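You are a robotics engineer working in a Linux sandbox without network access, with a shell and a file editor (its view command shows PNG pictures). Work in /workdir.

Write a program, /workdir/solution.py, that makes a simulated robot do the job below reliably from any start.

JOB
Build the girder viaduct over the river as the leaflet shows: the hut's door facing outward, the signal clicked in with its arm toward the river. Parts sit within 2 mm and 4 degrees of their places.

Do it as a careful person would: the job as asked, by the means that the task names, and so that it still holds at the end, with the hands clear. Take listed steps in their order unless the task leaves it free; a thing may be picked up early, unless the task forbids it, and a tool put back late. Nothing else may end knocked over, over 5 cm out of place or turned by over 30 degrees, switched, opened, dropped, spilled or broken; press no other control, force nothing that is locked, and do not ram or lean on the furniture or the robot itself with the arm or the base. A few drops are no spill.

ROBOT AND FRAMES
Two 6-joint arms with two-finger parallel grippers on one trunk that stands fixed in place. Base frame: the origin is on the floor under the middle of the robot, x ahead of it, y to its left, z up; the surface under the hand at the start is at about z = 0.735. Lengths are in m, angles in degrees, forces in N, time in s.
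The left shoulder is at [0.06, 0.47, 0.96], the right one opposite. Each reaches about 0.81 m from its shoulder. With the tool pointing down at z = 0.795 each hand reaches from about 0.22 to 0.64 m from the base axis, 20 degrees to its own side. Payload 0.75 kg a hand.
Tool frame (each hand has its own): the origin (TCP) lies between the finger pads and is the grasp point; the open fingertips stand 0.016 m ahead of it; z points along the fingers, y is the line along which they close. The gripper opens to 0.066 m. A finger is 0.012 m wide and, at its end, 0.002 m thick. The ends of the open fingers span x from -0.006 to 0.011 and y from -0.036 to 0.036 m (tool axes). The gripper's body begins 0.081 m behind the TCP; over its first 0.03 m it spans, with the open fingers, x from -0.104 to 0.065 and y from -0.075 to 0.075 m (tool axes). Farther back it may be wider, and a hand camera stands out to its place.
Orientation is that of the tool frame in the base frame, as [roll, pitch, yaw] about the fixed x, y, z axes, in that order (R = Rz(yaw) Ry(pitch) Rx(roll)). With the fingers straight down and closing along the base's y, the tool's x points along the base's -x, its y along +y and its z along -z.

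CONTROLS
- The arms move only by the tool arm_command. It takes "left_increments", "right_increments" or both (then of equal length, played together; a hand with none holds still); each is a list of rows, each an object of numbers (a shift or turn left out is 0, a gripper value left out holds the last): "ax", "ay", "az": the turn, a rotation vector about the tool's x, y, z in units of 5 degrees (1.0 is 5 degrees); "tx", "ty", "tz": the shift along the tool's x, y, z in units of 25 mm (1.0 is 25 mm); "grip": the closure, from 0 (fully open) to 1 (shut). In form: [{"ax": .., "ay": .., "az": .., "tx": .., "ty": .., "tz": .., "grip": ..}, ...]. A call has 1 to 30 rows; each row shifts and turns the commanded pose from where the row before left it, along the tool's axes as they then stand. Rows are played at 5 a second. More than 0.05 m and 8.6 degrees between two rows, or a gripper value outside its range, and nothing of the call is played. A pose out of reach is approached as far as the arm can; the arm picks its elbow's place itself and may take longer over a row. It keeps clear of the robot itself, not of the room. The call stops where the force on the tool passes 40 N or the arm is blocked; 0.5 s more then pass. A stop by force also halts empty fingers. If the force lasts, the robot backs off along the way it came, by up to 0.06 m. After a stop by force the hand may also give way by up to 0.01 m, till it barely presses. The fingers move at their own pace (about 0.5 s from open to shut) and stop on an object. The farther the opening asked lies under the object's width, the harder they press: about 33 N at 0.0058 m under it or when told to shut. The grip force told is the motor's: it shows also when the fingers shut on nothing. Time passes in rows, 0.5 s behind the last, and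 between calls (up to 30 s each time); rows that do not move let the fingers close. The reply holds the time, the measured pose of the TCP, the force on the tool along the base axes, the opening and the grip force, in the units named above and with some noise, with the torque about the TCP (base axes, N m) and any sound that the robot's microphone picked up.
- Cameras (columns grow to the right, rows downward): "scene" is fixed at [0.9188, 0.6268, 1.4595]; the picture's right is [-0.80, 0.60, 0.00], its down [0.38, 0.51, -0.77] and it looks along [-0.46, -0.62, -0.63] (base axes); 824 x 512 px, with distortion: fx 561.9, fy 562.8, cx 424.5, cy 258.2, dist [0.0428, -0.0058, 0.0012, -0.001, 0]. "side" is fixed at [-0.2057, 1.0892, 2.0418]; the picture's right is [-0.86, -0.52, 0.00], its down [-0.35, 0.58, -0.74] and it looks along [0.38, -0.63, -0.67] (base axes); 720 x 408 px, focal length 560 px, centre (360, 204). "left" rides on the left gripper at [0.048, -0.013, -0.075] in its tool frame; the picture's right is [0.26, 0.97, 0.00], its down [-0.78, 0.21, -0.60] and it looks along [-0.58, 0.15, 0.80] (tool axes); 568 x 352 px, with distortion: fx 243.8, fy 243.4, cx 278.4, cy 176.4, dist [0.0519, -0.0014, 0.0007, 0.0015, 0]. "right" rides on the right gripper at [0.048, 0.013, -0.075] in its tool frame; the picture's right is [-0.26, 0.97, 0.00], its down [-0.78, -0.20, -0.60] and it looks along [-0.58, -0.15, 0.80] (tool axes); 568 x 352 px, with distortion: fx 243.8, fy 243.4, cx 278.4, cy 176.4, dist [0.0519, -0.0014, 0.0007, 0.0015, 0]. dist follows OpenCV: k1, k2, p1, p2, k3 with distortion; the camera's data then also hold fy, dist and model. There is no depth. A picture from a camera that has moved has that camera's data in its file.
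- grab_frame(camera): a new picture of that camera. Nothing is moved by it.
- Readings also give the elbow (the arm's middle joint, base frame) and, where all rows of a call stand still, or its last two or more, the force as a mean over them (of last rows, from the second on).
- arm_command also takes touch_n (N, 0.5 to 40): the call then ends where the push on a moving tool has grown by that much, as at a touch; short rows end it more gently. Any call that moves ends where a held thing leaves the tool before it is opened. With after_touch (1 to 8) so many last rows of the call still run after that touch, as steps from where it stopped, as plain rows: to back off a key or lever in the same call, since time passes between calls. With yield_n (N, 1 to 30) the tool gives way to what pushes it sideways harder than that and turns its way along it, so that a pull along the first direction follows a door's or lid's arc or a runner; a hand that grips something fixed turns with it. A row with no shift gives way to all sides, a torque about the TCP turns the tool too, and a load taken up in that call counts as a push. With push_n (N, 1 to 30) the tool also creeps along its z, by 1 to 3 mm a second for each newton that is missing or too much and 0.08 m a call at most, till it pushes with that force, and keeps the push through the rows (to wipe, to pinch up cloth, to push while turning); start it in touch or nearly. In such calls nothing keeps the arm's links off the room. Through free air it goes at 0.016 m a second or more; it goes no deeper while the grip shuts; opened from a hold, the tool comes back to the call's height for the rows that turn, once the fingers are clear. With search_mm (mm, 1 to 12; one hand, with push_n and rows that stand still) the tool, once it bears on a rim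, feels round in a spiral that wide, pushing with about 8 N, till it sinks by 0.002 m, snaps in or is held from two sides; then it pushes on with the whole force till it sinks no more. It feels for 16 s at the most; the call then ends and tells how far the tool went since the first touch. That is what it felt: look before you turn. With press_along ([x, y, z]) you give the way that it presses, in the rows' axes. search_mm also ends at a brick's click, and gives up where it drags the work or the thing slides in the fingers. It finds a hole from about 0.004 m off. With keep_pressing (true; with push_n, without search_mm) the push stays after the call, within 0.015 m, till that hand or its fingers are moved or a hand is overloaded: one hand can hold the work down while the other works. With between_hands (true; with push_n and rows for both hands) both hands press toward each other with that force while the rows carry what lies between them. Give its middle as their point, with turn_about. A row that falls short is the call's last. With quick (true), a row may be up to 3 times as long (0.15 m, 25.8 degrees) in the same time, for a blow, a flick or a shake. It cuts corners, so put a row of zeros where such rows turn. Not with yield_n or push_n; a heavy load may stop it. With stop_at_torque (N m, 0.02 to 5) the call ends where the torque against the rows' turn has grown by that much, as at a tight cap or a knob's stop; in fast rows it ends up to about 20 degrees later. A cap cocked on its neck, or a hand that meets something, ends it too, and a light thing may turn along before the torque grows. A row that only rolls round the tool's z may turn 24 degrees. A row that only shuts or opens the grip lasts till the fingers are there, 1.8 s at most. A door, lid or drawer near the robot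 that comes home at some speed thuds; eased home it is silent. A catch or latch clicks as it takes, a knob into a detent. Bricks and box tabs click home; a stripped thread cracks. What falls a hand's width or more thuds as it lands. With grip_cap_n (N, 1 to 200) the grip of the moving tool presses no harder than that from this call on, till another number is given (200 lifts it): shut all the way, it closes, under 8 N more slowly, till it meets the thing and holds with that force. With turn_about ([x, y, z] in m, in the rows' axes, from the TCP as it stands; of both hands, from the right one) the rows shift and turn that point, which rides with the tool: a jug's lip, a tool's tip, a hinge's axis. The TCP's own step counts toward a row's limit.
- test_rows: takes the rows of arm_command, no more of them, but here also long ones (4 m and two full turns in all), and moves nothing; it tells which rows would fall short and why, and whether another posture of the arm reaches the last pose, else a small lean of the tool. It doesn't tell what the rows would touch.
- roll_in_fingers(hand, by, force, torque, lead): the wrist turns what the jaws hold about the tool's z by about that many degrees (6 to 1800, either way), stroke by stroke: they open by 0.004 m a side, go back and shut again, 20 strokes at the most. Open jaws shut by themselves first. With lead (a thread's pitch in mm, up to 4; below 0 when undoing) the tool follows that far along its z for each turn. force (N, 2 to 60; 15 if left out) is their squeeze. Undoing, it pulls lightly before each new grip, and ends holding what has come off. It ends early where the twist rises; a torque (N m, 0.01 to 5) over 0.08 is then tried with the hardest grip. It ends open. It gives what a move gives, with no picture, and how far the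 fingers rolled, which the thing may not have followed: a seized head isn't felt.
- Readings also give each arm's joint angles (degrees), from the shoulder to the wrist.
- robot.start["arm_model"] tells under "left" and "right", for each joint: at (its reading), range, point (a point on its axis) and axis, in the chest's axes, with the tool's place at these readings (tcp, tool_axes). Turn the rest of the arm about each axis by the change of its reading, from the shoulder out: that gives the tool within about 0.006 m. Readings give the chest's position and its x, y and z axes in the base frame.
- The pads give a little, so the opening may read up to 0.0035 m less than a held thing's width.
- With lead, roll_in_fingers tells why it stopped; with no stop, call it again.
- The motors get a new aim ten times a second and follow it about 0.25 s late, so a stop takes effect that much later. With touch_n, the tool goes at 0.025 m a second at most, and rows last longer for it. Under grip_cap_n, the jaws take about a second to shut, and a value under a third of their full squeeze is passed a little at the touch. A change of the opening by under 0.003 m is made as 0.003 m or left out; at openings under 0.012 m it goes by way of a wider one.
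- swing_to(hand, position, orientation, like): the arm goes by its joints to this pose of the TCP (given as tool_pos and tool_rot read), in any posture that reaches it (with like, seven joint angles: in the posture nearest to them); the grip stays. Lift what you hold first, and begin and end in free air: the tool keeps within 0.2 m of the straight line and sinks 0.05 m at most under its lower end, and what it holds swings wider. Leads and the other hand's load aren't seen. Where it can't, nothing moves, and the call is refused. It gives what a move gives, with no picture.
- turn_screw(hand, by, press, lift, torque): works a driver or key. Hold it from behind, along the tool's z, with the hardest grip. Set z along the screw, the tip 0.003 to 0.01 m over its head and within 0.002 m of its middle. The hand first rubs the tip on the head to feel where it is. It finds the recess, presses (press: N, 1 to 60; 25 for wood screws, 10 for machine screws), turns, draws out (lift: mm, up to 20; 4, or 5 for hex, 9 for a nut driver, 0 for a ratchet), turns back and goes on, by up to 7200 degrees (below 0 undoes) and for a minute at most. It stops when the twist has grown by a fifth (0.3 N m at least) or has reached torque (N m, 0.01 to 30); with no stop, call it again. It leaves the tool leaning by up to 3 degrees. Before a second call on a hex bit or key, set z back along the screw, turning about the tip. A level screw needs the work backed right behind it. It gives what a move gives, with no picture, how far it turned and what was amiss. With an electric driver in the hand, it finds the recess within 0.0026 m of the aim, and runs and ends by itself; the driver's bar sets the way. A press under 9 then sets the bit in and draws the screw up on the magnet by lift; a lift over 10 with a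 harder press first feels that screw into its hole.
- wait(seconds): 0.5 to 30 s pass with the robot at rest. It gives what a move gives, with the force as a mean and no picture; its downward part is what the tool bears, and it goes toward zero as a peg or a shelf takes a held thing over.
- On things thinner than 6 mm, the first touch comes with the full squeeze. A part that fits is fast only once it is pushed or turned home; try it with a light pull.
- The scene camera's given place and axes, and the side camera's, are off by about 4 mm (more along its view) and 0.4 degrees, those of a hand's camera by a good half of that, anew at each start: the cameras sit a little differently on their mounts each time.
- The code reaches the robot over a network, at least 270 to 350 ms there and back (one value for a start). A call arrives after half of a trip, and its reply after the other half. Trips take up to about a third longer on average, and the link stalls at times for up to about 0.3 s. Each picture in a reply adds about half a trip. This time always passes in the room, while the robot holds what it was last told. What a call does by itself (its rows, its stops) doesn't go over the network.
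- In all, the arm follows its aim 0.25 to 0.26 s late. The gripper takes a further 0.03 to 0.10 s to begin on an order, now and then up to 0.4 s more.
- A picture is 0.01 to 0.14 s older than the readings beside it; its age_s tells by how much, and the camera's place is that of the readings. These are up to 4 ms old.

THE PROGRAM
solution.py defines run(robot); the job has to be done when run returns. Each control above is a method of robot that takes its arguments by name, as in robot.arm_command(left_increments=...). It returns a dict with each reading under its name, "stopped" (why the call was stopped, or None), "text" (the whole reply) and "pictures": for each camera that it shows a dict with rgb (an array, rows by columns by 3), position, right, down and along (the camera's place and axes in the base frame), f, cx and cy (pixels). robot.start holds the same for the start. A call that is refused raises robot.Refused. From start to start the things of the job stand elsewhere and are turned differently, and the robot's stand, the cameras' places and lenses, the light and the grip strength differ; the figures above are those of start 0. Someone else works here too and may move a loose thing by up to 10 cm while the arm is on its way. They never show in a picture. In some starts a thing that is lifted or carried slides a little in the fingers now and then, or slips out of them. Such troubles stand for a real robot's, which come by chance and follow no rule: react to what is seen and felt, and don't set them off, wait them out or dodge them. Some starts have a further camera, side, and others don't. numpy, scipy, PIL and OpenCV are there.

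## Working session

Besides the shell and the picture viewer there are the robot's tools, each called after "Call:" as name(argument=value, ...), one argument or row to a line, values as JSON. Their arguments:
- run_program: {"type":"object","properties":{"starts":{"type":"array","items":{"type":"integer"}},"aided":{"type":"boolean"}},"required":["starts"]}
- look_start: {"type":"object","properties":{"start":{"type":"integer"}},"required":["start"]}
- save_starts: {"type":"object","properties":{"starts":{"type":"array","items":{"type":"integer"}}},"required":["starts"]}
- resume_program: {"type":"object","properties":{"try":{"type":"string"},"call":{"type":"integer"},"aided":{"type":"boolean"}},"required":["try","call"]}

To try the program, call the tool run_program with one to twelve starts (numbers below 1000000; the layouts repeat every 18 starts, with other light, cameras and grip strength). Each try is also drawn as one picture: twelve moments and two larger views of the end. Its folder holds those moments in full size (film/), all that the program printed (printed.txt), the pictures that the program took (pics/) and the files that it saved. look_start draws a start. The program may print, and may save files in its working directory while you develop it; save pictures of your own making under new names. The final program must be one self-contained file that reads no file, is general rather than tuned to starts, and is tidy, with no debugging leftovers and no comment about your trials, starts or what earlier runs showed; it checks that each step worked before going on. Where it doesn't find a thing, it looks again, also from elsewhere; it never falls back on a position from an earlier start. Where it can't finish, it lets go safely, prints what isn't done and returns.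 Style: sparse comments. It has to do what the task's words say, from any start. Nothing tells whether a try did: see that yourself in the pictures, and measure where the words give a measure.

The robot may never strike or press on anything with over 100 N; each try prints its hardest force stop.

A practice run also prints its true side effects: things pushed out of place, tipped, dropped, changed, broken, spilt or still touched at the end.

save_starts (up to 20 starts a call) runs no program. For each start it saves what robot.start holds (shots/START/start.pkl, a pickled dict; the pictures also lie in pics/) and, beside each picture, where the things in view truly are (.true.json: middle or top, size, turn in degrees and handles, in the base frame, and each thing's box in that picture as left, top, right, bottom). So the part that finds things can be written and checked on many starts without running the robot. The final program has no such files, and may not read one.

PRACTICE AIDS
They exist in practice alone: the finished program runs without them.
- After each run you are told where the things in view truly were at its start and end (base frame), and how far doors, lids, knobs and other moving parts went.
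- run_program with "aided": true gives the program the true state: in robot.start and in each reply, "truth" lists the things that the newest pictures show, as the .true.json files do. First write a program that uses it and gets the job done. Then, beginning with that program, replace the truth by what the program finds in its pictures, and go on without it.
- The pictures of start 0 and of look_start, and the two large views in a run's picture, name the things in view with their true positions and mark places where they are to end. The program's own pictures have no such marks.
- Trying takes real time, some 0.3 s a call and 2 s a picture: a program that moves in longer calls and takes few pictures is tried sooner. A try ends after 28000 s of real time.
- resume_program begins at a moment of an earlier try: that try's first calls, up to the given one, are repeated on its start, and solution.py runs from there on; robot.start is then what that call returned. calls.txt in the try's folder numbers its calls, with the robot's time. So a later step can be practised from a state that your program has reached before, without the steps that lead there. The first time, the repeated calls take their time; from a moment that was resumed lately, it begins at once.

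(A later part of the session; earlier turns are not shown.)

```bash
cd /workdir; ls; wc -l src/*.py dev/*.py; cat src/a_math.py src/d_parts.py
```

```text
dev
pics
runs
shots
solution.py
src
start0
    91 src/a_math.py
    23 src/b_tones.py
   144 src/c_solids.py
   188 src/d_parts.py
   191 src/e_view.py
   106 src/f_arm.py
   213 src/g_world.py
    81 src/h_space.py
   162 src/i_rig.py
   277 src/j_find.py
   157 src/k_plan.py
    50 src/m_main.py
    91 dev/ba.py
    10 dev/build.py
    58 dev/cad.py
    25 dev/det.py
    41 dev/dry.py
    40 dev/hooks.py
    15 dev/kin.py
    47 dev/lib.py
   104 dev/mini.py
    10 dev/mont.py
    18 dev/ortho.py
    63 dev/sfm.py
    19 dev/show.py
  2224 total
"""Builds the girder viaduct. Lengths are in mm and angles in radians, unless a name says otherwise."""
import itertools

import cv2
import numpy as np
from scipy.optimize import linprog
from scipy.spatial import ConvexHull
from scipy.spatial.transform import Rotation

DEG = np.pi / 180
UP = np.array([0.0, 0.0, 1.0])
HANDS = ("left", "right")


# ---------------------------------------------------------------- rigid motions

def unit(v):
    return v / (np.linalg.norm(v, axis=-1, keepdims=True) + 1e-12)


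def rot(axis, angle):
    """Rotation matrices about the x (0), y (1) or z (2) axis."""
    angle = np.asarray(angle, float)
    R = np.zeros(angle.shape + (3, 3))
    i, j = (axis + 1) % 3, (axis + 2) % 3
    R[..., axis, axis] = 1
    R[..., i, i] = R[..., j, j] = np.cos(angle)
    R[..., j, i] = np.sin(angle)
    R[..., i, j] = -R[..., j, i]
    return R


def expm(w):
    return Rotation.from_rotvec(w).as_matrix()


def logm(R):
    return Rotation.from_matrix(R).as_rotvec()


def frame(R=None, p=(0, 0, 0)):
    R = np.eye(3) if R is None else np.asarray(R)
    p = np.asarray(p, float)
    T = np.zeros(np.broadcast_shapes(R.shape[:-2], p.shape[:-1]) + (4, 4))
    T[..., :3, :3], T[..., :3, 3], T[..., 3, 3] = R, p, 1
    return T


def inv(T):
    R = np.swapaxes(T[..., :3, :3], -1, -2)
    return frame(R, -(R @ T[..., :3, 3:])[..., 0])


def apply(T, points):
    return points @ np.swapaxes(T[..., :3, :3], -1, -2) + T[..., None, :3, 3]


def shifted(T, d):
    T = T.copy()
    T[..., :3, 3] += d
    return T


def nudged(T, d):
    """T shifted by d[:3] and turned about its own origin by d[3:], both in the outer frame."""
    return frame(expm(d[3:]) @ T[:3, :3], T[:3, 3] + d[:3])


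def offset(A, B):
    """The d for which nudged(A, d) is B."""
    return np.r_[B[:3, 3] - A[:3, 3], logm(B[:3, :3] @ A[:3, :3].T)]


def carry(r):
    """Turns a nudge at one point into the same motion at a point r further on."""
    A = np.eye(6)
    A[:3, 3:] = np.cross(np.eye(3), r).T
    return A


def twice(R):
    return np.kron(np.eye(2), R)


def spread(mm, deg):
    return np.diag(np.r_[np.broadcast_to(mm, 3), np.broadcast_to(deg, 3) * DEG] ** 2)


def squared(R):
    u, _, v = np.linalg.svd(R)
    return u @ v


# ---------------------------------------------------------------- the kit

MAT, TABLE = 744.0, 735.0
SIDES = (-1, 1)
GAUGE = 14  # girders, slots and pin holes lie this far from the middle line
POCKETS = {  # middle, rim height and size, in the river scene's frame
    "hut": ((-158, -47, 36), (30.5, 20.5)), "near abutment": ((-158, 0, 36), (38.5, 52.5)),
    "tall pier": ((-62, 0, 10), (22.5, 46.5)), "low pier": ((62, 0, 26), (22.5, 46.5)),
    "signal": ((158, -47, 36), (14.5, 14.5)), "far abutment": ((158, 0, 36), (38.5, 52.5)),
}
POCKET_DEPTH = 6
HOLDER = (-240, -65, 0)  # the signal's, on the board


def river_scene():
    profile = [(-186, 36), (-128, 36), (-92, 10), (14, 10), (42, 26), (90, 26), (128, 36), (186, 36)]
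    pieces = [(box(372, 124, (0, 4)), "black")]
    for (x0, z0), (x1, z1) in zip(profile, profile[1:]):
        skin, y = "water" if z0 == z1 == 10 else "grass", -62
        for (u, v, _), (length, width) in POCKETS.values():
            if x0 < u < x1:
                xs, ys = about(u, length), about(v, width)
                pieces += [(box((x0, x1), (y, ys[0]), (4, z0)), skin), (box((x0, xs[0]), ys, (4, z0)), skin),
                           (box((xs[1], x1), ys, (4, z0)), skin),
                           (box(xs, ys, (3, z0 - POCKET_DEPTH + 0.1)), "mud" if skin == "water" else "plaster")]
                y = ys[1]
        rest = box((x0, x1), (y, 62), (4, z0))
        rest[5::2, 2] = z1
        pieces.append((rest, skin))
    for x, y, z, r in ((-166, 52, 36, 6.5), (-112, 50, 24, 6), (-120, -47, 30, 5), (30, -50, 19, 5.5),
                       (108, 52, 31, 7), (150, 50, 36, 6.5)):
        pieces.append((loft(about(x, 2.2 * r), about(y, 2.2 * r), z - 3, about(x, 1.3 * r), about(y, 1.3 * r), z + 1.5 * r),
                       "bush", False))
    return pieces


def rim(x, y, length, width, height):
    return [piece for s in SIDES for piece in (
        (box(about(x, length + 7), about(y + s * (width / 2 + 1.75), 3.5), (0, height)), "wood"),
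        (box(about(x + s * (length / 2 + 1.75), 3.5), about(y, width), (0, height)), "wood"))]


def baseboard():
    """The mat with its holders and cleats, in the river scene's frame."""
    pieces = [(box(760, (-205, 315), (TABLE - MAT, -1)), "wood"), (box(752, (-201, 311), (-1, 0)), "mat")]
    for x, length in ((-140, 87), (0, 122), (140, 87)):
        pieces += rim(x, -160, length + 2.4, 10.4, 4) + rim(x, -112, length + 2.4, 10.4, 4)
    for s in SIDES:
        pieces += [(box(224, about(s * 66.5, 8), (0, 5)), "wood"), (box(about(s * 190.5, 8), 68, (0, 5)), "wood")]
    return pieces + rim(*HOLDER[:2], 16.4, 16.4, 6)


def leaflet():
    return [(loft(420, (116, 119), 0, 420, (281, 284), 246), "card"),
            (loft(330, (119, 290), 0, 330, (281, 290), 240), "card")]


def pier(height):
    seat = height - 6
    pieces = [(box(21.8, 45.8, (0, 9)), "stone"), (loft(20.6, 44.6, 9, 18.4, 42.4, seat - 5), "stone"),
              (box(28, 52, (seat - 5, seat)), "cap"), (box(28, 19, (seat, height)), "cap")]
    for s in SIDES:
        pieces += [(box(28, (s * 18.5, s * 26), (seat, height)), "cap"),
                   (box(1.2, about(s * GAUGE, 9), (seat, height - 1)), "cap")]
    return pieces


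def abutment():
    """Its step faces along x."""
    pieces = [(box(38, 52, (0, 40)), "stone"), (box((-19, 7), 52, (40, 66)), "stone"), (box((7, 19), 19, (40, 46)), "stone")]
    for s in SIDES:
        pieces += [(box((7, 19), (s * 18.5, s * 26), (40, 46)), "stone"), (box((-19, 7), (s * 21, s * 26), (66, 72)), "cap"),
                   (box(about(4 * s - 6, 3), 30, (66, 67.3)), "sleeper"),
                   (box((-19, 7), about(s * 8.75, 1), (67.3, 69.5)), "rail", False)]
    return pieces


def girder(length, paint):
    return [(box(length, 8, (0, 20)), paint), (box(2.8, 2.8, (20, 26)), paint)]


def deck(length, sleepers):
    pieces = [(box(length, 40, (0, 6)), "ballast")]
    for s in SIDES:
        pieces += [(box(length, (s * 20, s * 22), (0, 12)), "iron"), (box(4.8, about(s * GAUGE, 4.8), (-0.05, 6.05)), "black"),
                   (box(length, about(s * 8.75, 1), (7.2, 9.5)), "rail", False)]
    return pieces + [(box(about(8.0 * (k - (sleepers - 1) / 2), 3), 30, (6, 7.2)), "sleeper") for k in range(sleepers)]


def hut():
    """Its door faces along -y."""
    return [(box(30, 20, (0, 30)), "brick"), (loft(32, 22, 30, 32, 0.05, 38), "slate"),
            (box(about(10, 4), about(3, 4), (33, 43)), "brick"), (box((-11, -2), (-10.3, -10), (6, 27.5)), "door"),
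            (box((2.7, 12.3), (-10.3, -10), (15, 26.4)), "white"), (box((3.9, 11.1), (-10.4, -10), (16.2, 25.2)), "slate", False)]


def signal():
    """Its arm points along -x."""
    return [(box(14, 14, (0, 20.5)), "black"), (loft(5, 5, 20.5, 3.6, 3.6, 108), "white"),
            (loft(3.2, 3.2, 108, 0.2, 0.2, 118), "black"), (box((-22.3, 7), (-3.5, -2), (96, 102)), "red"),
            (box((-18.2, -15), (-3.6, -1.9), (95.9, 102.1)), "white")]


def finger(side):
    """One finger of a shut gripper, in the tool's frame."""
    def section(z):
        t = (16 - z) / 58
        return -1.6 - 21.6 * t, 8.4 + 11.6 * t, (side * 6.24 * t, side * (3.5 + 17 * t))

    tip, fork, waist, root = (section(z) for z in (16, -6, -42, -54))
    solids = [loft(fork[:2], fork[2], -6, tip[:2], tip[2], 16),
              loft((waist[0], -13.7), waist[2], -42, (fork[0], 3.1), fork[2], -6),
              loft((10, waist[1]), waist[2], -42, (3.1, fork[1]), fork[2], -6),
              loft((root[0], -19), root[2], -54, (waist[0], -13.7), waist[2], -42),
              loft((15, 29), (side * 6, side * 25), -50, (10, 21.5), (side * 5.5, side * 21.5), -41),
              box((19, 29), (side * 6.5, side * 25.5), (-58, -50)), box((-28, 22), (side * 7, side * 26), (-81, -54))]
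    return [(solid, "finger", k < 3) for k, solid in enumerate(solids)]


def palm(side):
    """The gripper behind its fingers, in the tool's frame: rail, motor, camera and camera bracket."""
    return [(solid, "finger", False) for solid in (
        box((-28, 22), 152, (-105, -81)), box((-26, 26), 50, (-222, -105)),
        box((43, 66), about(-13 * side, 24), (-97, -69)), loft((-98, -26), 46, -150, (-105, -66), 46, -94))]


def link(length, thickness):
    return Model([(box((-25, length + 25), thickness, thickness), "finger", False)])


MODELS = {kind: Model(pieces) for kind, pieces in {
    "river scene": river_scene(), "tall pier": pier(72), "low pier": pier(56), "abutment": abutment(),
    "long girder": girder(122, "red"), "short girder": girder(87, "blue"), "long deck": deck(123, 14),
    "short deck": deck(87, 10), "hut": hut(), "signal": signal()}.items()}
MODELS.update(board=Model(baseboard(), 3), leaflet=Model(leaflet(), 5))
KIT = {"tall pier": 1, "low pier": 1, "abutment": 2, "long girder": 2, "short girder": 4, "long deck": 1,
       "short deck": 2, "hut": 1, "signal": 1}
TWINS = {kind: frame(rot(2, [0] if kind in ("abutment", "hut", "signal") else [0, np.pi])) for kind in KIT}
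HOLDS = {  # the axis along which the fingers close, the width there, and the points to pinch
    "abutment": [(1, 52, [(-6, 0, 56), (-6, 0, 44), (-8, 0, 30), (8, 0, 33), (0, 0, 16)]),
                 (0, 26, [(-6, y, 56) for y in (-13, 0, 13)]), (0, 38, [(0, y, z) for y in (-15, 15) for z in (16, 30)])],
    "hut": [(0, 30, [(0, 0, 21), (0, 0, 10)]), (1, 20, [(x, 0, z) for x in (-7, 0, 7) for z in (10, 21)])],
    "signal": [(axis, 14, [(0, 0, 13.5)]) for axis in (0, 1)] + [(axis, 4.5, [(0, 0, z) for z in (34, 58, 82)]) for axis in (0, 1)],
}
for name, top in (("tall pier", 72), ("low pier", 56)):
    HOLDS[name] = [(0, 28, [(0, 0, top - 7)]), (1, 52, [(0, 0, top - 6.5)]), (1, 43.8, [(0, 0, 18)]),
                   (0, 19.5, [(0, y, z) for y in (-11, 11) for z in (18, top - 26)])]
for name, xs in (("long", (-50, -36, -24, -12, 0, 12, 24, 36, 50)), ("short", (-33, -22, -11, 0, 11, 22, 33))):
    HOLDS[name + " girder"] = [(1, 8, [(x, 0, 11) for x in xs]), (2, 20, [(x, 0, 10) for x in xs if abs(x) > 20])]
    HOLDS[name + " deck"] = [(1, 44, [(x, 0, 5.5) for x in xs])]
LEAFLET = [(kind, frame(rot(2, turn * DEG), place)) for kind, place, turn in [
    ("tall pier", (-62, 0, 4), 0), ("low pier", (62, 0, 20), 0), ("abutment", (-158, 0, 30), 0), ("abutment", (158, 0, 30), 180),
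    *[("long girder", (0, v, 70), 0) for v in (GAUGE, -GAUGE)],
    *[("short girder", (u, v, 70), 0) for u in (-106.8, 106.8) for v in (GAUGE, -GAUGE)],
    ("long deck", (0, 0, 90), 0), ("short deck", (-106.8, 0, 90), 0), ("short deck", (106.8, 0, 90), 0),
    ("hut", (-158, -47, 30), 0), ("signal", (158, -47, 30), 0)]]
FINGERS = {s: Model(finger(s)) for s in SIDES}
PALMS = {"left": Model(palm(1)), "right": Model(palm(-1))}
UPPER_ARM, FOREARM = link(306, 70), link(300, 56)
COLUMN = Model([(box(150, 150, (-130, 40)), "finger", False)])


def filling(model):
    points = np.random.default_rng(0).uniform(model.low, model.high, (6000, 3))
    return points[model.inside(points) >= 0]


def resting_poses(kind):
    """The ways in which a part can lie, upright first, each with its centre over the origin and its angle of tipping."""
    centre = FILLING[kind].mean(0)
    corners = MODELS[kind].solids[MODELS[kind].material != MATERIALS.index("black") if "deck" in kind else ...].reshape(-1, 3)
    rests, downs = [], []
    for down in sorted(ConvexHull(corners).equations[:, :3], key=lambda n: n[2]):
        R = Rotation.align_vectors([-UP], [down])[0].as_matrix()
        points = (corners - centre) @ R.T
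        height = -points[:, 2].min()
        sole = ConvexHull(points[points[:, 2] < 0.05 - height, :2], qhull_options="QJ")
        tipping = np.arctan2(-sole.equations[:, 2].max(), height)
        if tipping > 3 * DEG and all(down @ known < 0.99 for known in downs):
            downs += list(TWINS[kind][:, :3, :3] @ down)
            rests.append((frame(R, height * UP - R @ centre), tipping))
    return rests


FILLING = {kind: filling(MODELS[kind]) for kind in KIT}
RESTS = {kind: resting_poses(kind) for kind in KIT}
```

```bash
cd /workdir; cat src/b_tones.py src/c_solids.py src/e_view.py
```

```text
# ---------------------------------------------------------------- materials

COLOURS = {  # as they look from above, beside a mat of this grey
    "mat": (128, 133, 140), "wood": (140, 110, 77), "card": (200, 198, 188), "grass": (118, 138, 77),
    "bush": (93, 121, 74), "water": (75, 114, 125), "plaster": (204, 201, 193), "mud": (66, 59, 56),
    "stone": (150, 143, 118), "cap": (180, 175, 158), "red": (175, 84, 66), "blue": (108, 124, 137),
    "ballast": (104, 102, 98), "sleeper": (64, 54, 50), "rail": (150, 145, 135), "iron": (62, 66, 70),
    "black": (42, 41, 40), "brick": (150, 86, 68), "slate": (70, 74, 75), "door": (72, 104, 78),
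    "white": (220, 218, 214), "finger": (62, 62, 62), "table": (196, 176, 132),
}
MATERIALS = list(COLOURS)
SIDE_SHADE = -0.7


def tone_of(rgb):
    """Log brightness, redness and blueness: differences of these hardly depend on the light."""
    r, g, b = np.moveaxis(np.log(np.maximum(rgb, 0) + np.float32(10)), -1, 0)
    return np.stack([0.3 * r + 0.5 * g + 0.2 * b, r - g, b - g], -1)


TONES = tone_of(np.array(list(COLOURS.values()), float))


# ---------------------------------------------------------------- solid models

CORNERS = np.array(list(itertools.product((0, 1), repeat=3)))
FACES = np.array([(0, 1, 3, 2), (4, 6, 7, 5), (0, 4, 5, 1), (2, 3, 7, 6), (0, 2, 6, 4), (1, 5, 7, 3)])
EDGES = np.array([(a, a | bit) for bit in (4, 2, 1) for a in range(8) if not a & bit])


def box(x, y, z):
    """Corners of a box; a plain number stands for a width centred on 0."""
    spans = [sorted(s) if np.ndim(s) else (-s / 2, s / 2) for s in (x, y, z)]
    return np.array([[spans[k][c[k]] for k in range(3)] for c in CORNERS], float)


def loft(x0, y0, z0, x1, y1, z1):
    """A solid between two level rectangles."""
    v = box(x0, y0, (z0, z0))
    v[1::2] = box(x1, y1, (z1, z1))[1::2]
    return v


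def about(centre, width):
    return centre - width / 2, centre + width / 2


def planes_of(solids):
    quads = solids[:, FACES]
    n = unit(np.cross(quads[:, :, 2] - quads[:, :, 0], quads[:, :, 3] - quads[:, :, 1]))
    middle = quads.mean(2)
    n *= np.sign(((middle - solids.mean(1)[:, None]) * n).sum(-1))[..., None]
    return n, (n * middle).sum(-1)


class Model:
    """A union of six-faced convex solids, each given as (corners, material[, has edges worth tracking])."""

    def __init__(self, pieces, step=1.5):
        self.solids = np.array([p[0] for p in pieces])
        self.material = np.array([MATERIALS.index(p[1]) for p in pieces])
        self.normals, self.offsets = planes_of(self.solids)
        self.low, self.high = self.solids.min((0, 1)), self.solids.max((0, 1))
        self.middle = (self.low + self.high) / 2
        self.radius = np.linalg.norm(self.high - self.middle)
        self.step = step
        self.sample_edges([len(p) < 3 or p[2] for p in pieces])
        self.sample_faces()

    def inside(self, points):
        """The material at each point, or -1."""
        out = np.full(len(points), -1)
        for n, d, m in zip(self.normals, self.offsets, self.material):
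            out[(points @ n.T < d).all(1)] = m
        return out

    def sample_edges(self, tracked):
        rows = []
        for s in np.nonzero(tracked)[0]:
            for a, b in EDGES:
                length = np.linalg.norm(self.solids[s, a] - self.solids[s, b])
                count = int(length / self.step) if length > 2.4 else 0
                rows += [(s, a, b, (k + 0.5) / count, k, min(k + 0.5, count - k - 0.5) * length / count)
                         for k in range(count)]
        rows = np.array(rows, float).reshape(-1, 6)
        s, a, b = rows[:, :3].astype(int).T
        A, B = self.solids[s, a], self.solids[s, b]
        points, along = A + (B - A) * rows[:, 3:4], unit(B - A)
        u = unit(np.cross(along, np.eye(3)[np.abs(along).argmin(1)]))
        turn = (np.arange(24) + 0.5) * np.pi / 12
        ring = u[:, None] * np.cos(turn)[:, None] + np.cross(along, u)[:, None] * np.sin(turn)[:, None]
        around = self.inside((points[:, None] + 0.1 * ring).reshape(-1, 3)).reshape(-1, 24)
        filled = (around >= 0).sum(1)
        mixed = np.where(around < 0, 99, around).min(1) != around.max(1)
        keep = (filled > 0) & (filled < 24) & (mixed | (np.abs(filled - 12) > 1))
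        key = np.round(points / (0.6 * self.step)) @ (1, 1e3, 1e6) + np.abs(along).argmax(1) / 4
        keep = np.nonzero(keep)[0]
        keep = np.sort(keep[np.unique(key[keep], return_index=True)[1]])
        self.source = rows[keep]
        self.points, self.along = points[keep], along[keep]
        self.rank, self.to_end = rows[keep, 4].astype(int), rows[keep, 5]
        self.line = np.unique(rows[keep, :3] @ (64, 8, 1), return_inverse=True)[1]

    def sample_faces(self):
        rng = np.random.default_rng(0)
        quads = self.solids[:, FACES].reshape(-1, 4, 3)
        area = np.linalg.norm(np.cross(quads[:, 2] - quads[:, 0], quads[:, 3] - quads[:, 1]), axis=1)
        face = rng.choice(len(quads), 2500, p=area / area.sum())
        q, (a, b) = quads[face], rng.random((2, 2500, 1))
        points = (q[:, 0] * (1 - a) + q[:, 1] * a) * (1 - b) + (q[:, 3] * (1 - a) + q[:, 2] * a) * b
        normal = self.normals.reshape(-1, 3)[face]
        outer = np.nonzero(self.inside(points + 0.1 * normal) < 0)[0][:900]
        self.skin, self.skin_normal = points[outer], normal[outer]
        self.skin_material = self.material[face[outer] // 6]


class Stage:
    """Posed models as one camera sees them, perhaps added to another stage; casts rays through pixels."""

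    def __init__(self, view, posed, backdrop=None):
        self.view = view
        world = inv(view.pose)
        rows = []
        for model, T in posed:
            T = world @ T
            normals = model.normals @ T[:3, :3].T
            rows.append((apply(T, model.solids), normals, model.offsets + normals @ T[:3, 3], model.material))
        solids, normals, offsets, material = map(np.concatenate, zip(*rows))
        z = solids[..., 2:]
        near = z.min((1, 2)) < 1
        xy = solids[..., :2] / np.maximum(z, 1e-3)
        low, high = xy.min(1), xy.max(1)
        low[near], high[near] = -9, 9
        keep = (z.max((1, 2)) > 1) & (low < 1.5).all(1) & (high > -1.5).all(1)
        self.tables = [np.float32(table[keep]) for table in (low, high, normals, offsets, material)]
        if backdrop:
            self.tables = [np.concatenate(pair) for pair in zip(self.tables, backdrop.tables)]
        self.low, self.high, self.normals, self.offsets, material = self.tables
        self.material = np.r_[material, -1].astype(int)

    def cast(self, pixels):
        """For each pixel the depth, the solid and the face that it shows (solid -1: none)."""
        rays = self.view.rays(pixels).astype(np.float32)
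        x, y = rays[:, :1], rays[:, 1:2]
        some = np.nonzero(((self.high >= rays[:, :2].min(0, initial=9)) & (self.low <= rays[:, :2].max(0, initial=-9))).all(1))[0]
        low, high = self.low[some].T, self.high[some].T
        i, s = np.nonzero((x >= low[0]) & (x <= high[0]) & (y >= low[1]) & (y <= high[1]))
        s = some[s]
        slope = np.einsum("nfk,nk->nf", self.normals[s], rays[i]) + np.float32(1e-9)
        t = self.offsets[s] / slope
        entry = np.where(slope < 0, t, -1e9)
        face = entry.argmax(1)
        entry = entry[np.arange(len(s)), face]
        hit = np.nonzero((entry < np.where(slope > 0, t, 1e9).min(1)) & (entry > 1))[0]
        hit = hit[np.argsort(-entry[hit])]
        depth, solid, side = np.full(len(rays), 1e5), np.full(len(rays), -1), np.zeros(len(rays), int)
        depth[i[hit]], solid[i[hit]], side[i[hit]] = entry[hit], s[hit], face[hit]
        return depth, solid, side

    def tones(self, solid, side):
        """The expected tone of these faces, lit from above; zero where nothing is modelled."""
        tone = TONES[self.material[solid]].copy()
        if len(self.normals):
            tone[:, 0] += SIDE_SHADE * (1 - np.maximum(self.normals[solid, side] @ self.view.pose[2, :3], 0))
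        return tone * (solid >= 0)[:, None]


# ---------------------------------------------------------------- pictures and edges

BINS = 8
CHANNELS = np.array([[0.3, 0.5, 0.2], [0.9, -0.9, 0.0], [-0.3, -0.3, 0.6]], np.float32)


def given_pose(picture):
    return frame(squared(np.c_[picture["right"], picture["down"], picture["along"]]),
                 np.array(picture["position"]) * 1000)


class View:
    """An undistorted picture with the pose of its camera."""

    def __init__(self, picture, pose=None):
        rgb = np.asarray(picture["rgb"])
        self.pose = given_pose(picture) if pose is None else pose
        self.f = picture["f"]
        self.centre = np.array([picture["cx"], picture["cy"]]) - 0.5
        self.size = np.array(rgb.shape[1::-1])
        given = np.array([[self.f, 0, self.centre[0]], [0, picture.get("fy", self.f), self.centre[1]], [0, 0, 1]])
        ideal = given.copy()
        ideal[1, 1] = self.f
        u, v = cv2.initUndistortRectifyMap(given, np.array(picture.get("dist", np.zeros(5)), float), None, ideal,
                                           tuple(map(int, self.size)), cv2.CV_32FC1)
        self.rgb = cv2.remap(rgb.astype(np.float32), u, v, cv2.INTER_CUBIC, borderMode=cv2.BORDER_REPLICATE)
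        self.valid = (u > 3) & (u < self.size[0] - 4) & (v > 4) & (v < self.size[1] - 4)
        self.grain = np.median(np.linalg.norm((self.rgb[::4, 2::2] - self.rgb[::4, :-2:2]) @ CHANNELS.T, axis=2))
        self.distances, self.maps = None, {}

    def rays(self, pixels):
        return np.c_[(pixels - self.centre) / self.f, np.ones(len(pixels))]

    def project(self, points):
        local = (points - self.pose[:3, 3]) @ self.pose[:3, :3]
        depth = local[..., 2]
        return local[..., :2] / np.maximum(depth, 1e-3)[..., None] * self.f + self.centre, depth

    def index(self, pixels):
        """Rows and columns of these pixels, kept within the picture."""
        return (np.clip(pixels[..., 1] + 0.5, 0, self.size[1] - 1).astype(int),
                np.clip(pixels[..., 0] + 0.5, 0, self.size[0] - 1).astype(int))

    def shows(self, pixels):
        return self.valid[self.index(pixels)]

    def colours(self, pixels):
        flat = pixels.reshape(len(pixels), -1, 2).astype(np.float32)
        return cv2.remap(self.rgb, flat, None, cv2.INTER_LINEAR,
                         borderMode=cv2.BORDER_REPLICATE).reshape(pixels.shape[:-1] + (3,))

    def edge_map(self, width):
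        """For each direction, how near each pixel is to an edge, less what clutter gives by chance."""
        if self.distances is None:
            smooth = cv2.GaussianBlur(self.rgb, (0, 0), 0.7) @ CHANNELS.T
            gain = 110 / (cv2.GaussianBlur(smooth[..., 0], (0, 0), 2) + 25)[..., None]
            gx, gy = (cv2.Sobel(smooth, cv2.CV_32F, *d) * gain for d in ((1, 0), (0, 1)))
            angle = 0.5 * np.arctan2(2 * (gx * gy).sum(2), (gx * gx - gy * gy).sum(2))
            size = np.sqrt((gx * gx + gy * gy).sum(2))
            edge = cv2.Canny((size * np.cos(angle)).astype(np.int16), (size * np.sin(angle)).astype(np.int16),
                             20, 42, L2gradient=True) > 0
            edge &= self.valid
            turn = angle / np.pi * BINS
            self.distances = np.array([cv2.distanceTransform(
                (~(edge & (np.abs((turn - k + BINS / 2) % BINS - BINS / 2) < 0.95))).astype(np.uint8), cv2.DIST_L2, 3)
                for k in range(BINS)]).clip(0, 60)
        if width not in self.maps:
            near = np.exp(self.distances ** 2 * np.float32(-0.5 / width ** 2))
            span = int(6 * width + 9)
            self.maps[width] = np.array([m - 0.7 * cv2.blur(m, (span, span)) for m in near]) * self.valid
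        return self.maps[width]


class Edges:
    """The points on a posed model's edges that a view should show."""

    def __init__(self, stage, model, T, gap=3.5):
        view = self.view = stage.view
        X = apply(T, model.points)
        pixel, depth = view.project(X)
        tangent = view.project(X + 0.05 * model.along @ T[:3, :3].T)[0] - pixel
        scale = np.linalg.norm(tangent, axis=1) / 0.05 + 1e-6
        stride = np.ceil(gap / (scale * model.step)).astype(int)
        k = np.nonzero((depth > 20) & view.shows(pixel) & (model.rank % stride == stride // 2)
                       & (model.to_end * scale > 1.2))[0]
        normal = unit(tangent[k] @ [[0, 1], [-1, 0]])
        taps = pixel[k] + np.array([0, -0.9, 0.9, -2.4, 2.4])[:, None, None] * normal
        hit, solid, side = stage.cast(taps.reshape(-1, 2))
        hit, tones = hit.reshape(5, -1), stage.tones(solid, side).reshape(5, -1, 3)
        known = solid.reshape(5, -1) >= 0
        clear = (hit[0] > depth[k] - 0.4) & (hit[1:].min(0) > depth[k] * 0.955 - 2)
        clean = (np.abs(tones[1] - tones[3]).max(1) < 0.03) & (np.abs(tones[2] - tones[4]).max(1) < 0.03)
        face = np.where(solid >= 0, solid * 6 + side, -1).reshape(5, -1)
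        crease = (face[1] != face[2])
        ok = clear & crease
        k = self.index = k[ok]
        self.points, self.pixel, self.normal, self.depth = X[k], pixel[k], normal[ok], depth[k]
        self.line = model.line[k]
        self.step = (tones[2] - tones[1])[ok]
        self.known = (known[1] & known[2])[ok]
        self.clean = clean[ok]
        self.contrast = np.where(self.known, np.clip(np.linalg.norm(self.step * (1, 2, 2), axis=1) / 0.3, 0.3, 1), 0.7)
        self.bin = np.round(np.arctan2(self.normal[:, 1], self.normal[:, 0]) / np.pi * BINS).astype(int) % BINS
        slope = np.c_[self.normal, -(self.normal * (self.pixel - view.centre)).sum(1) / view.f]
        pull = slope * (view.f / self.depth)[:, None] @ view.pose[:3, :3].T
        self.jacobian = np.c_[pull, np.cross(self.points - T[:3, 3], pull)]

    def __len__(self):
        return len(self.index)

    def measure(self, reach):
        """Finds up to three likely edges across each point: their offsets in pixels, and their credit."""
        self.found, self.credit = np.zeros((2, len(self), 3))
        if not len(self):
            return self
        s = np.arange(-reach - 2, reach + 2.1, 0.5)
        across = self.pixel[:, None] + s[:, None] * self.normal[:, None]
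        tangent = self.normal[:, None] @ [[0, 1], [-1, 0]]
        profile = sum(self.view.colours(across + a * tangent) for a in (-1.2, 0, 1.2)) / 3
        slope = (profile[:, 3:-1] + 0.7 * profile[:, 4:] - profile[:, 1:-3] - 0.7 * profile[:, :-4]) @ CHANNELS.T
        size = np.linalg.norm(slope, axis=2)
        before, at, after = size[:, 1:-3], size[:, 2:-2], size[:, 3:-1]
        where = s[4:-4] + 0.25 * (before - after) / np.minimum(before + after - 2 * at, -1e-6)
        tone = tone_of(profile)
        step = tone[:, 7:-1] - tone[:, 1:-7]
        strength = (at / np.hypot(0.05 * (profile[:, 4:-4].mean(2) + 25), 2.2 * self.view.grain)) ** 3
        wanted = 0.8 * self.step[:, None]
        slack = np.array([0.25, 0.06, 0.07]) + 0.45 * np.abs(wanted) + 0.1 * np.abs(step[..., :1])
        agree = np.where(self.known[:, None], np.exp(-0.3 * (((step - wanted) / slack) ** 2).sum(2)), 0.6)
        credit = (at >= before) * (at > after) * strength / (1 + strength) * (0.08 + 0.92 * agree)
        credit *= self.view.shows(across[:, 4:-4])
        best = np.argsort(-credit, 1)[:, :3]
        self.credit = np.take_along_axis(credit, best, 1)
        self.found = np.take_along_axis(where, best, 1) * (self.credit > 0)
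        return self

    def match(self, shift, width):
        """Weight and mean offset of the found edges, given how far each point is thought to have moved."""
        odds = self.credit * np.exp(-0.5 * ((self.found - shift[:, None]) / width) ** 2)
        total = odds.sum(1)
        return total / (total + 0.15), (odds * self.found).sum(1) / (total + 1e-12)

    def information(self, shift, width):
        """Weights for a least-squares fit; the points of one edge share their errors."""
        weight, target = self.match(shift, width)
        count = np.bincount(self.line, weight, 1)[self.line]
        shared = 0.12 ** 2 + (0.08 * self.view.f / self.depth) ** 2 + np.where(self.clean, 0, 0.3 ** 2)
        return weight / (0.3 * width ** 2 + 0.05 + 0.5 * count * shared), target

    def support(self, shift=None, width=0.8):
        """The share of the expected edges that is there."""
        weight = self.match(np.zeros(len(self)) if shift is None else shift, width)[0]
        return weight @ self.contrast / (self.contrast.sum() + 2)


def sweep(groups, origin, cov, rng, count=700):
    """Random search for the nudge about origin that best lays edge points on the pictures' edges."""
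    root = np.linalg.cholesky(cov + 1e-12 * np.eye(6))
    sets, wander = [], []
    for e in groups:
        if len(e):
            k = rng.permutation(len(e))[:max(8, int(330 * len(e) / sum(map(len, groups))))]
            arm = e.points[k] - origin
            moved = e.points[k] + 0.01 * (root.T[:, None, :3] + np.cross(root.T[:, None, 3:], arm))
            slope = ((e.view.project(moved)[0] - e.pixel[k]) / 0.01).reshape(6, -1).astype(np.float32)
            sets.append((e, k, slope))
            wander.append(slope)
    wander = np.concatenate(wander, 1)
    metric = 2 * wander @ wander.T / wander.shape[1]
    mass = sum(e.contrast[k].sum() for e, k, _ in sets)
    tries = rng.standard_normal((3 * count, 6)) * 1.2
    tries[0] = 0
    widths = [w for w in (6, 6, 3, 3) if np.trace(metric) > 1.5 * w * w] + [1.5, 1.5, 1.5]
    for n, width in enumerate(widths):
        score = -0.002 * (tries ** 2).sum(1)
        for e, k, slope in sets:
            rows, cols = e.view.index(e.pixel[k].astype(np.float32) + (tries.astype(np.float32) @ slope).reshape(len(tries), -1, 2))
            score += e.view.edge_map(width)[e.bin[k], rows, cols] @ e.contrast[k] / mass
        order = np.argsort(-score)[:250]
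        peaks = [order[0]]
        for i in order:
            d = tries[peaks] - tries[i]
            if len(peaks) < 14 and np.einsum("ni,ij,nj->n", d, metric, d).min() > (0.9 * width) ** 2:
                peaks.append(i)
        if n == len(widths) - 1:
            return tries[peaks] @ root.T, score[peaks]
        jitter = np.linalg.cholesky(np.linalg.inv(1.5 * np.eye(6) + metric / (0.55 * width) ** 2))
        parents = np.array(peaks)[(rng.random(count) ** 2 * len(peaks)).astype(int)]
        tries = np.r_[tries[peaks], tries[parents] + rng.standard_normal((count, 6)) @ jitter.T * rng.uniform(0.3, 1.2, (count, 1))]
```

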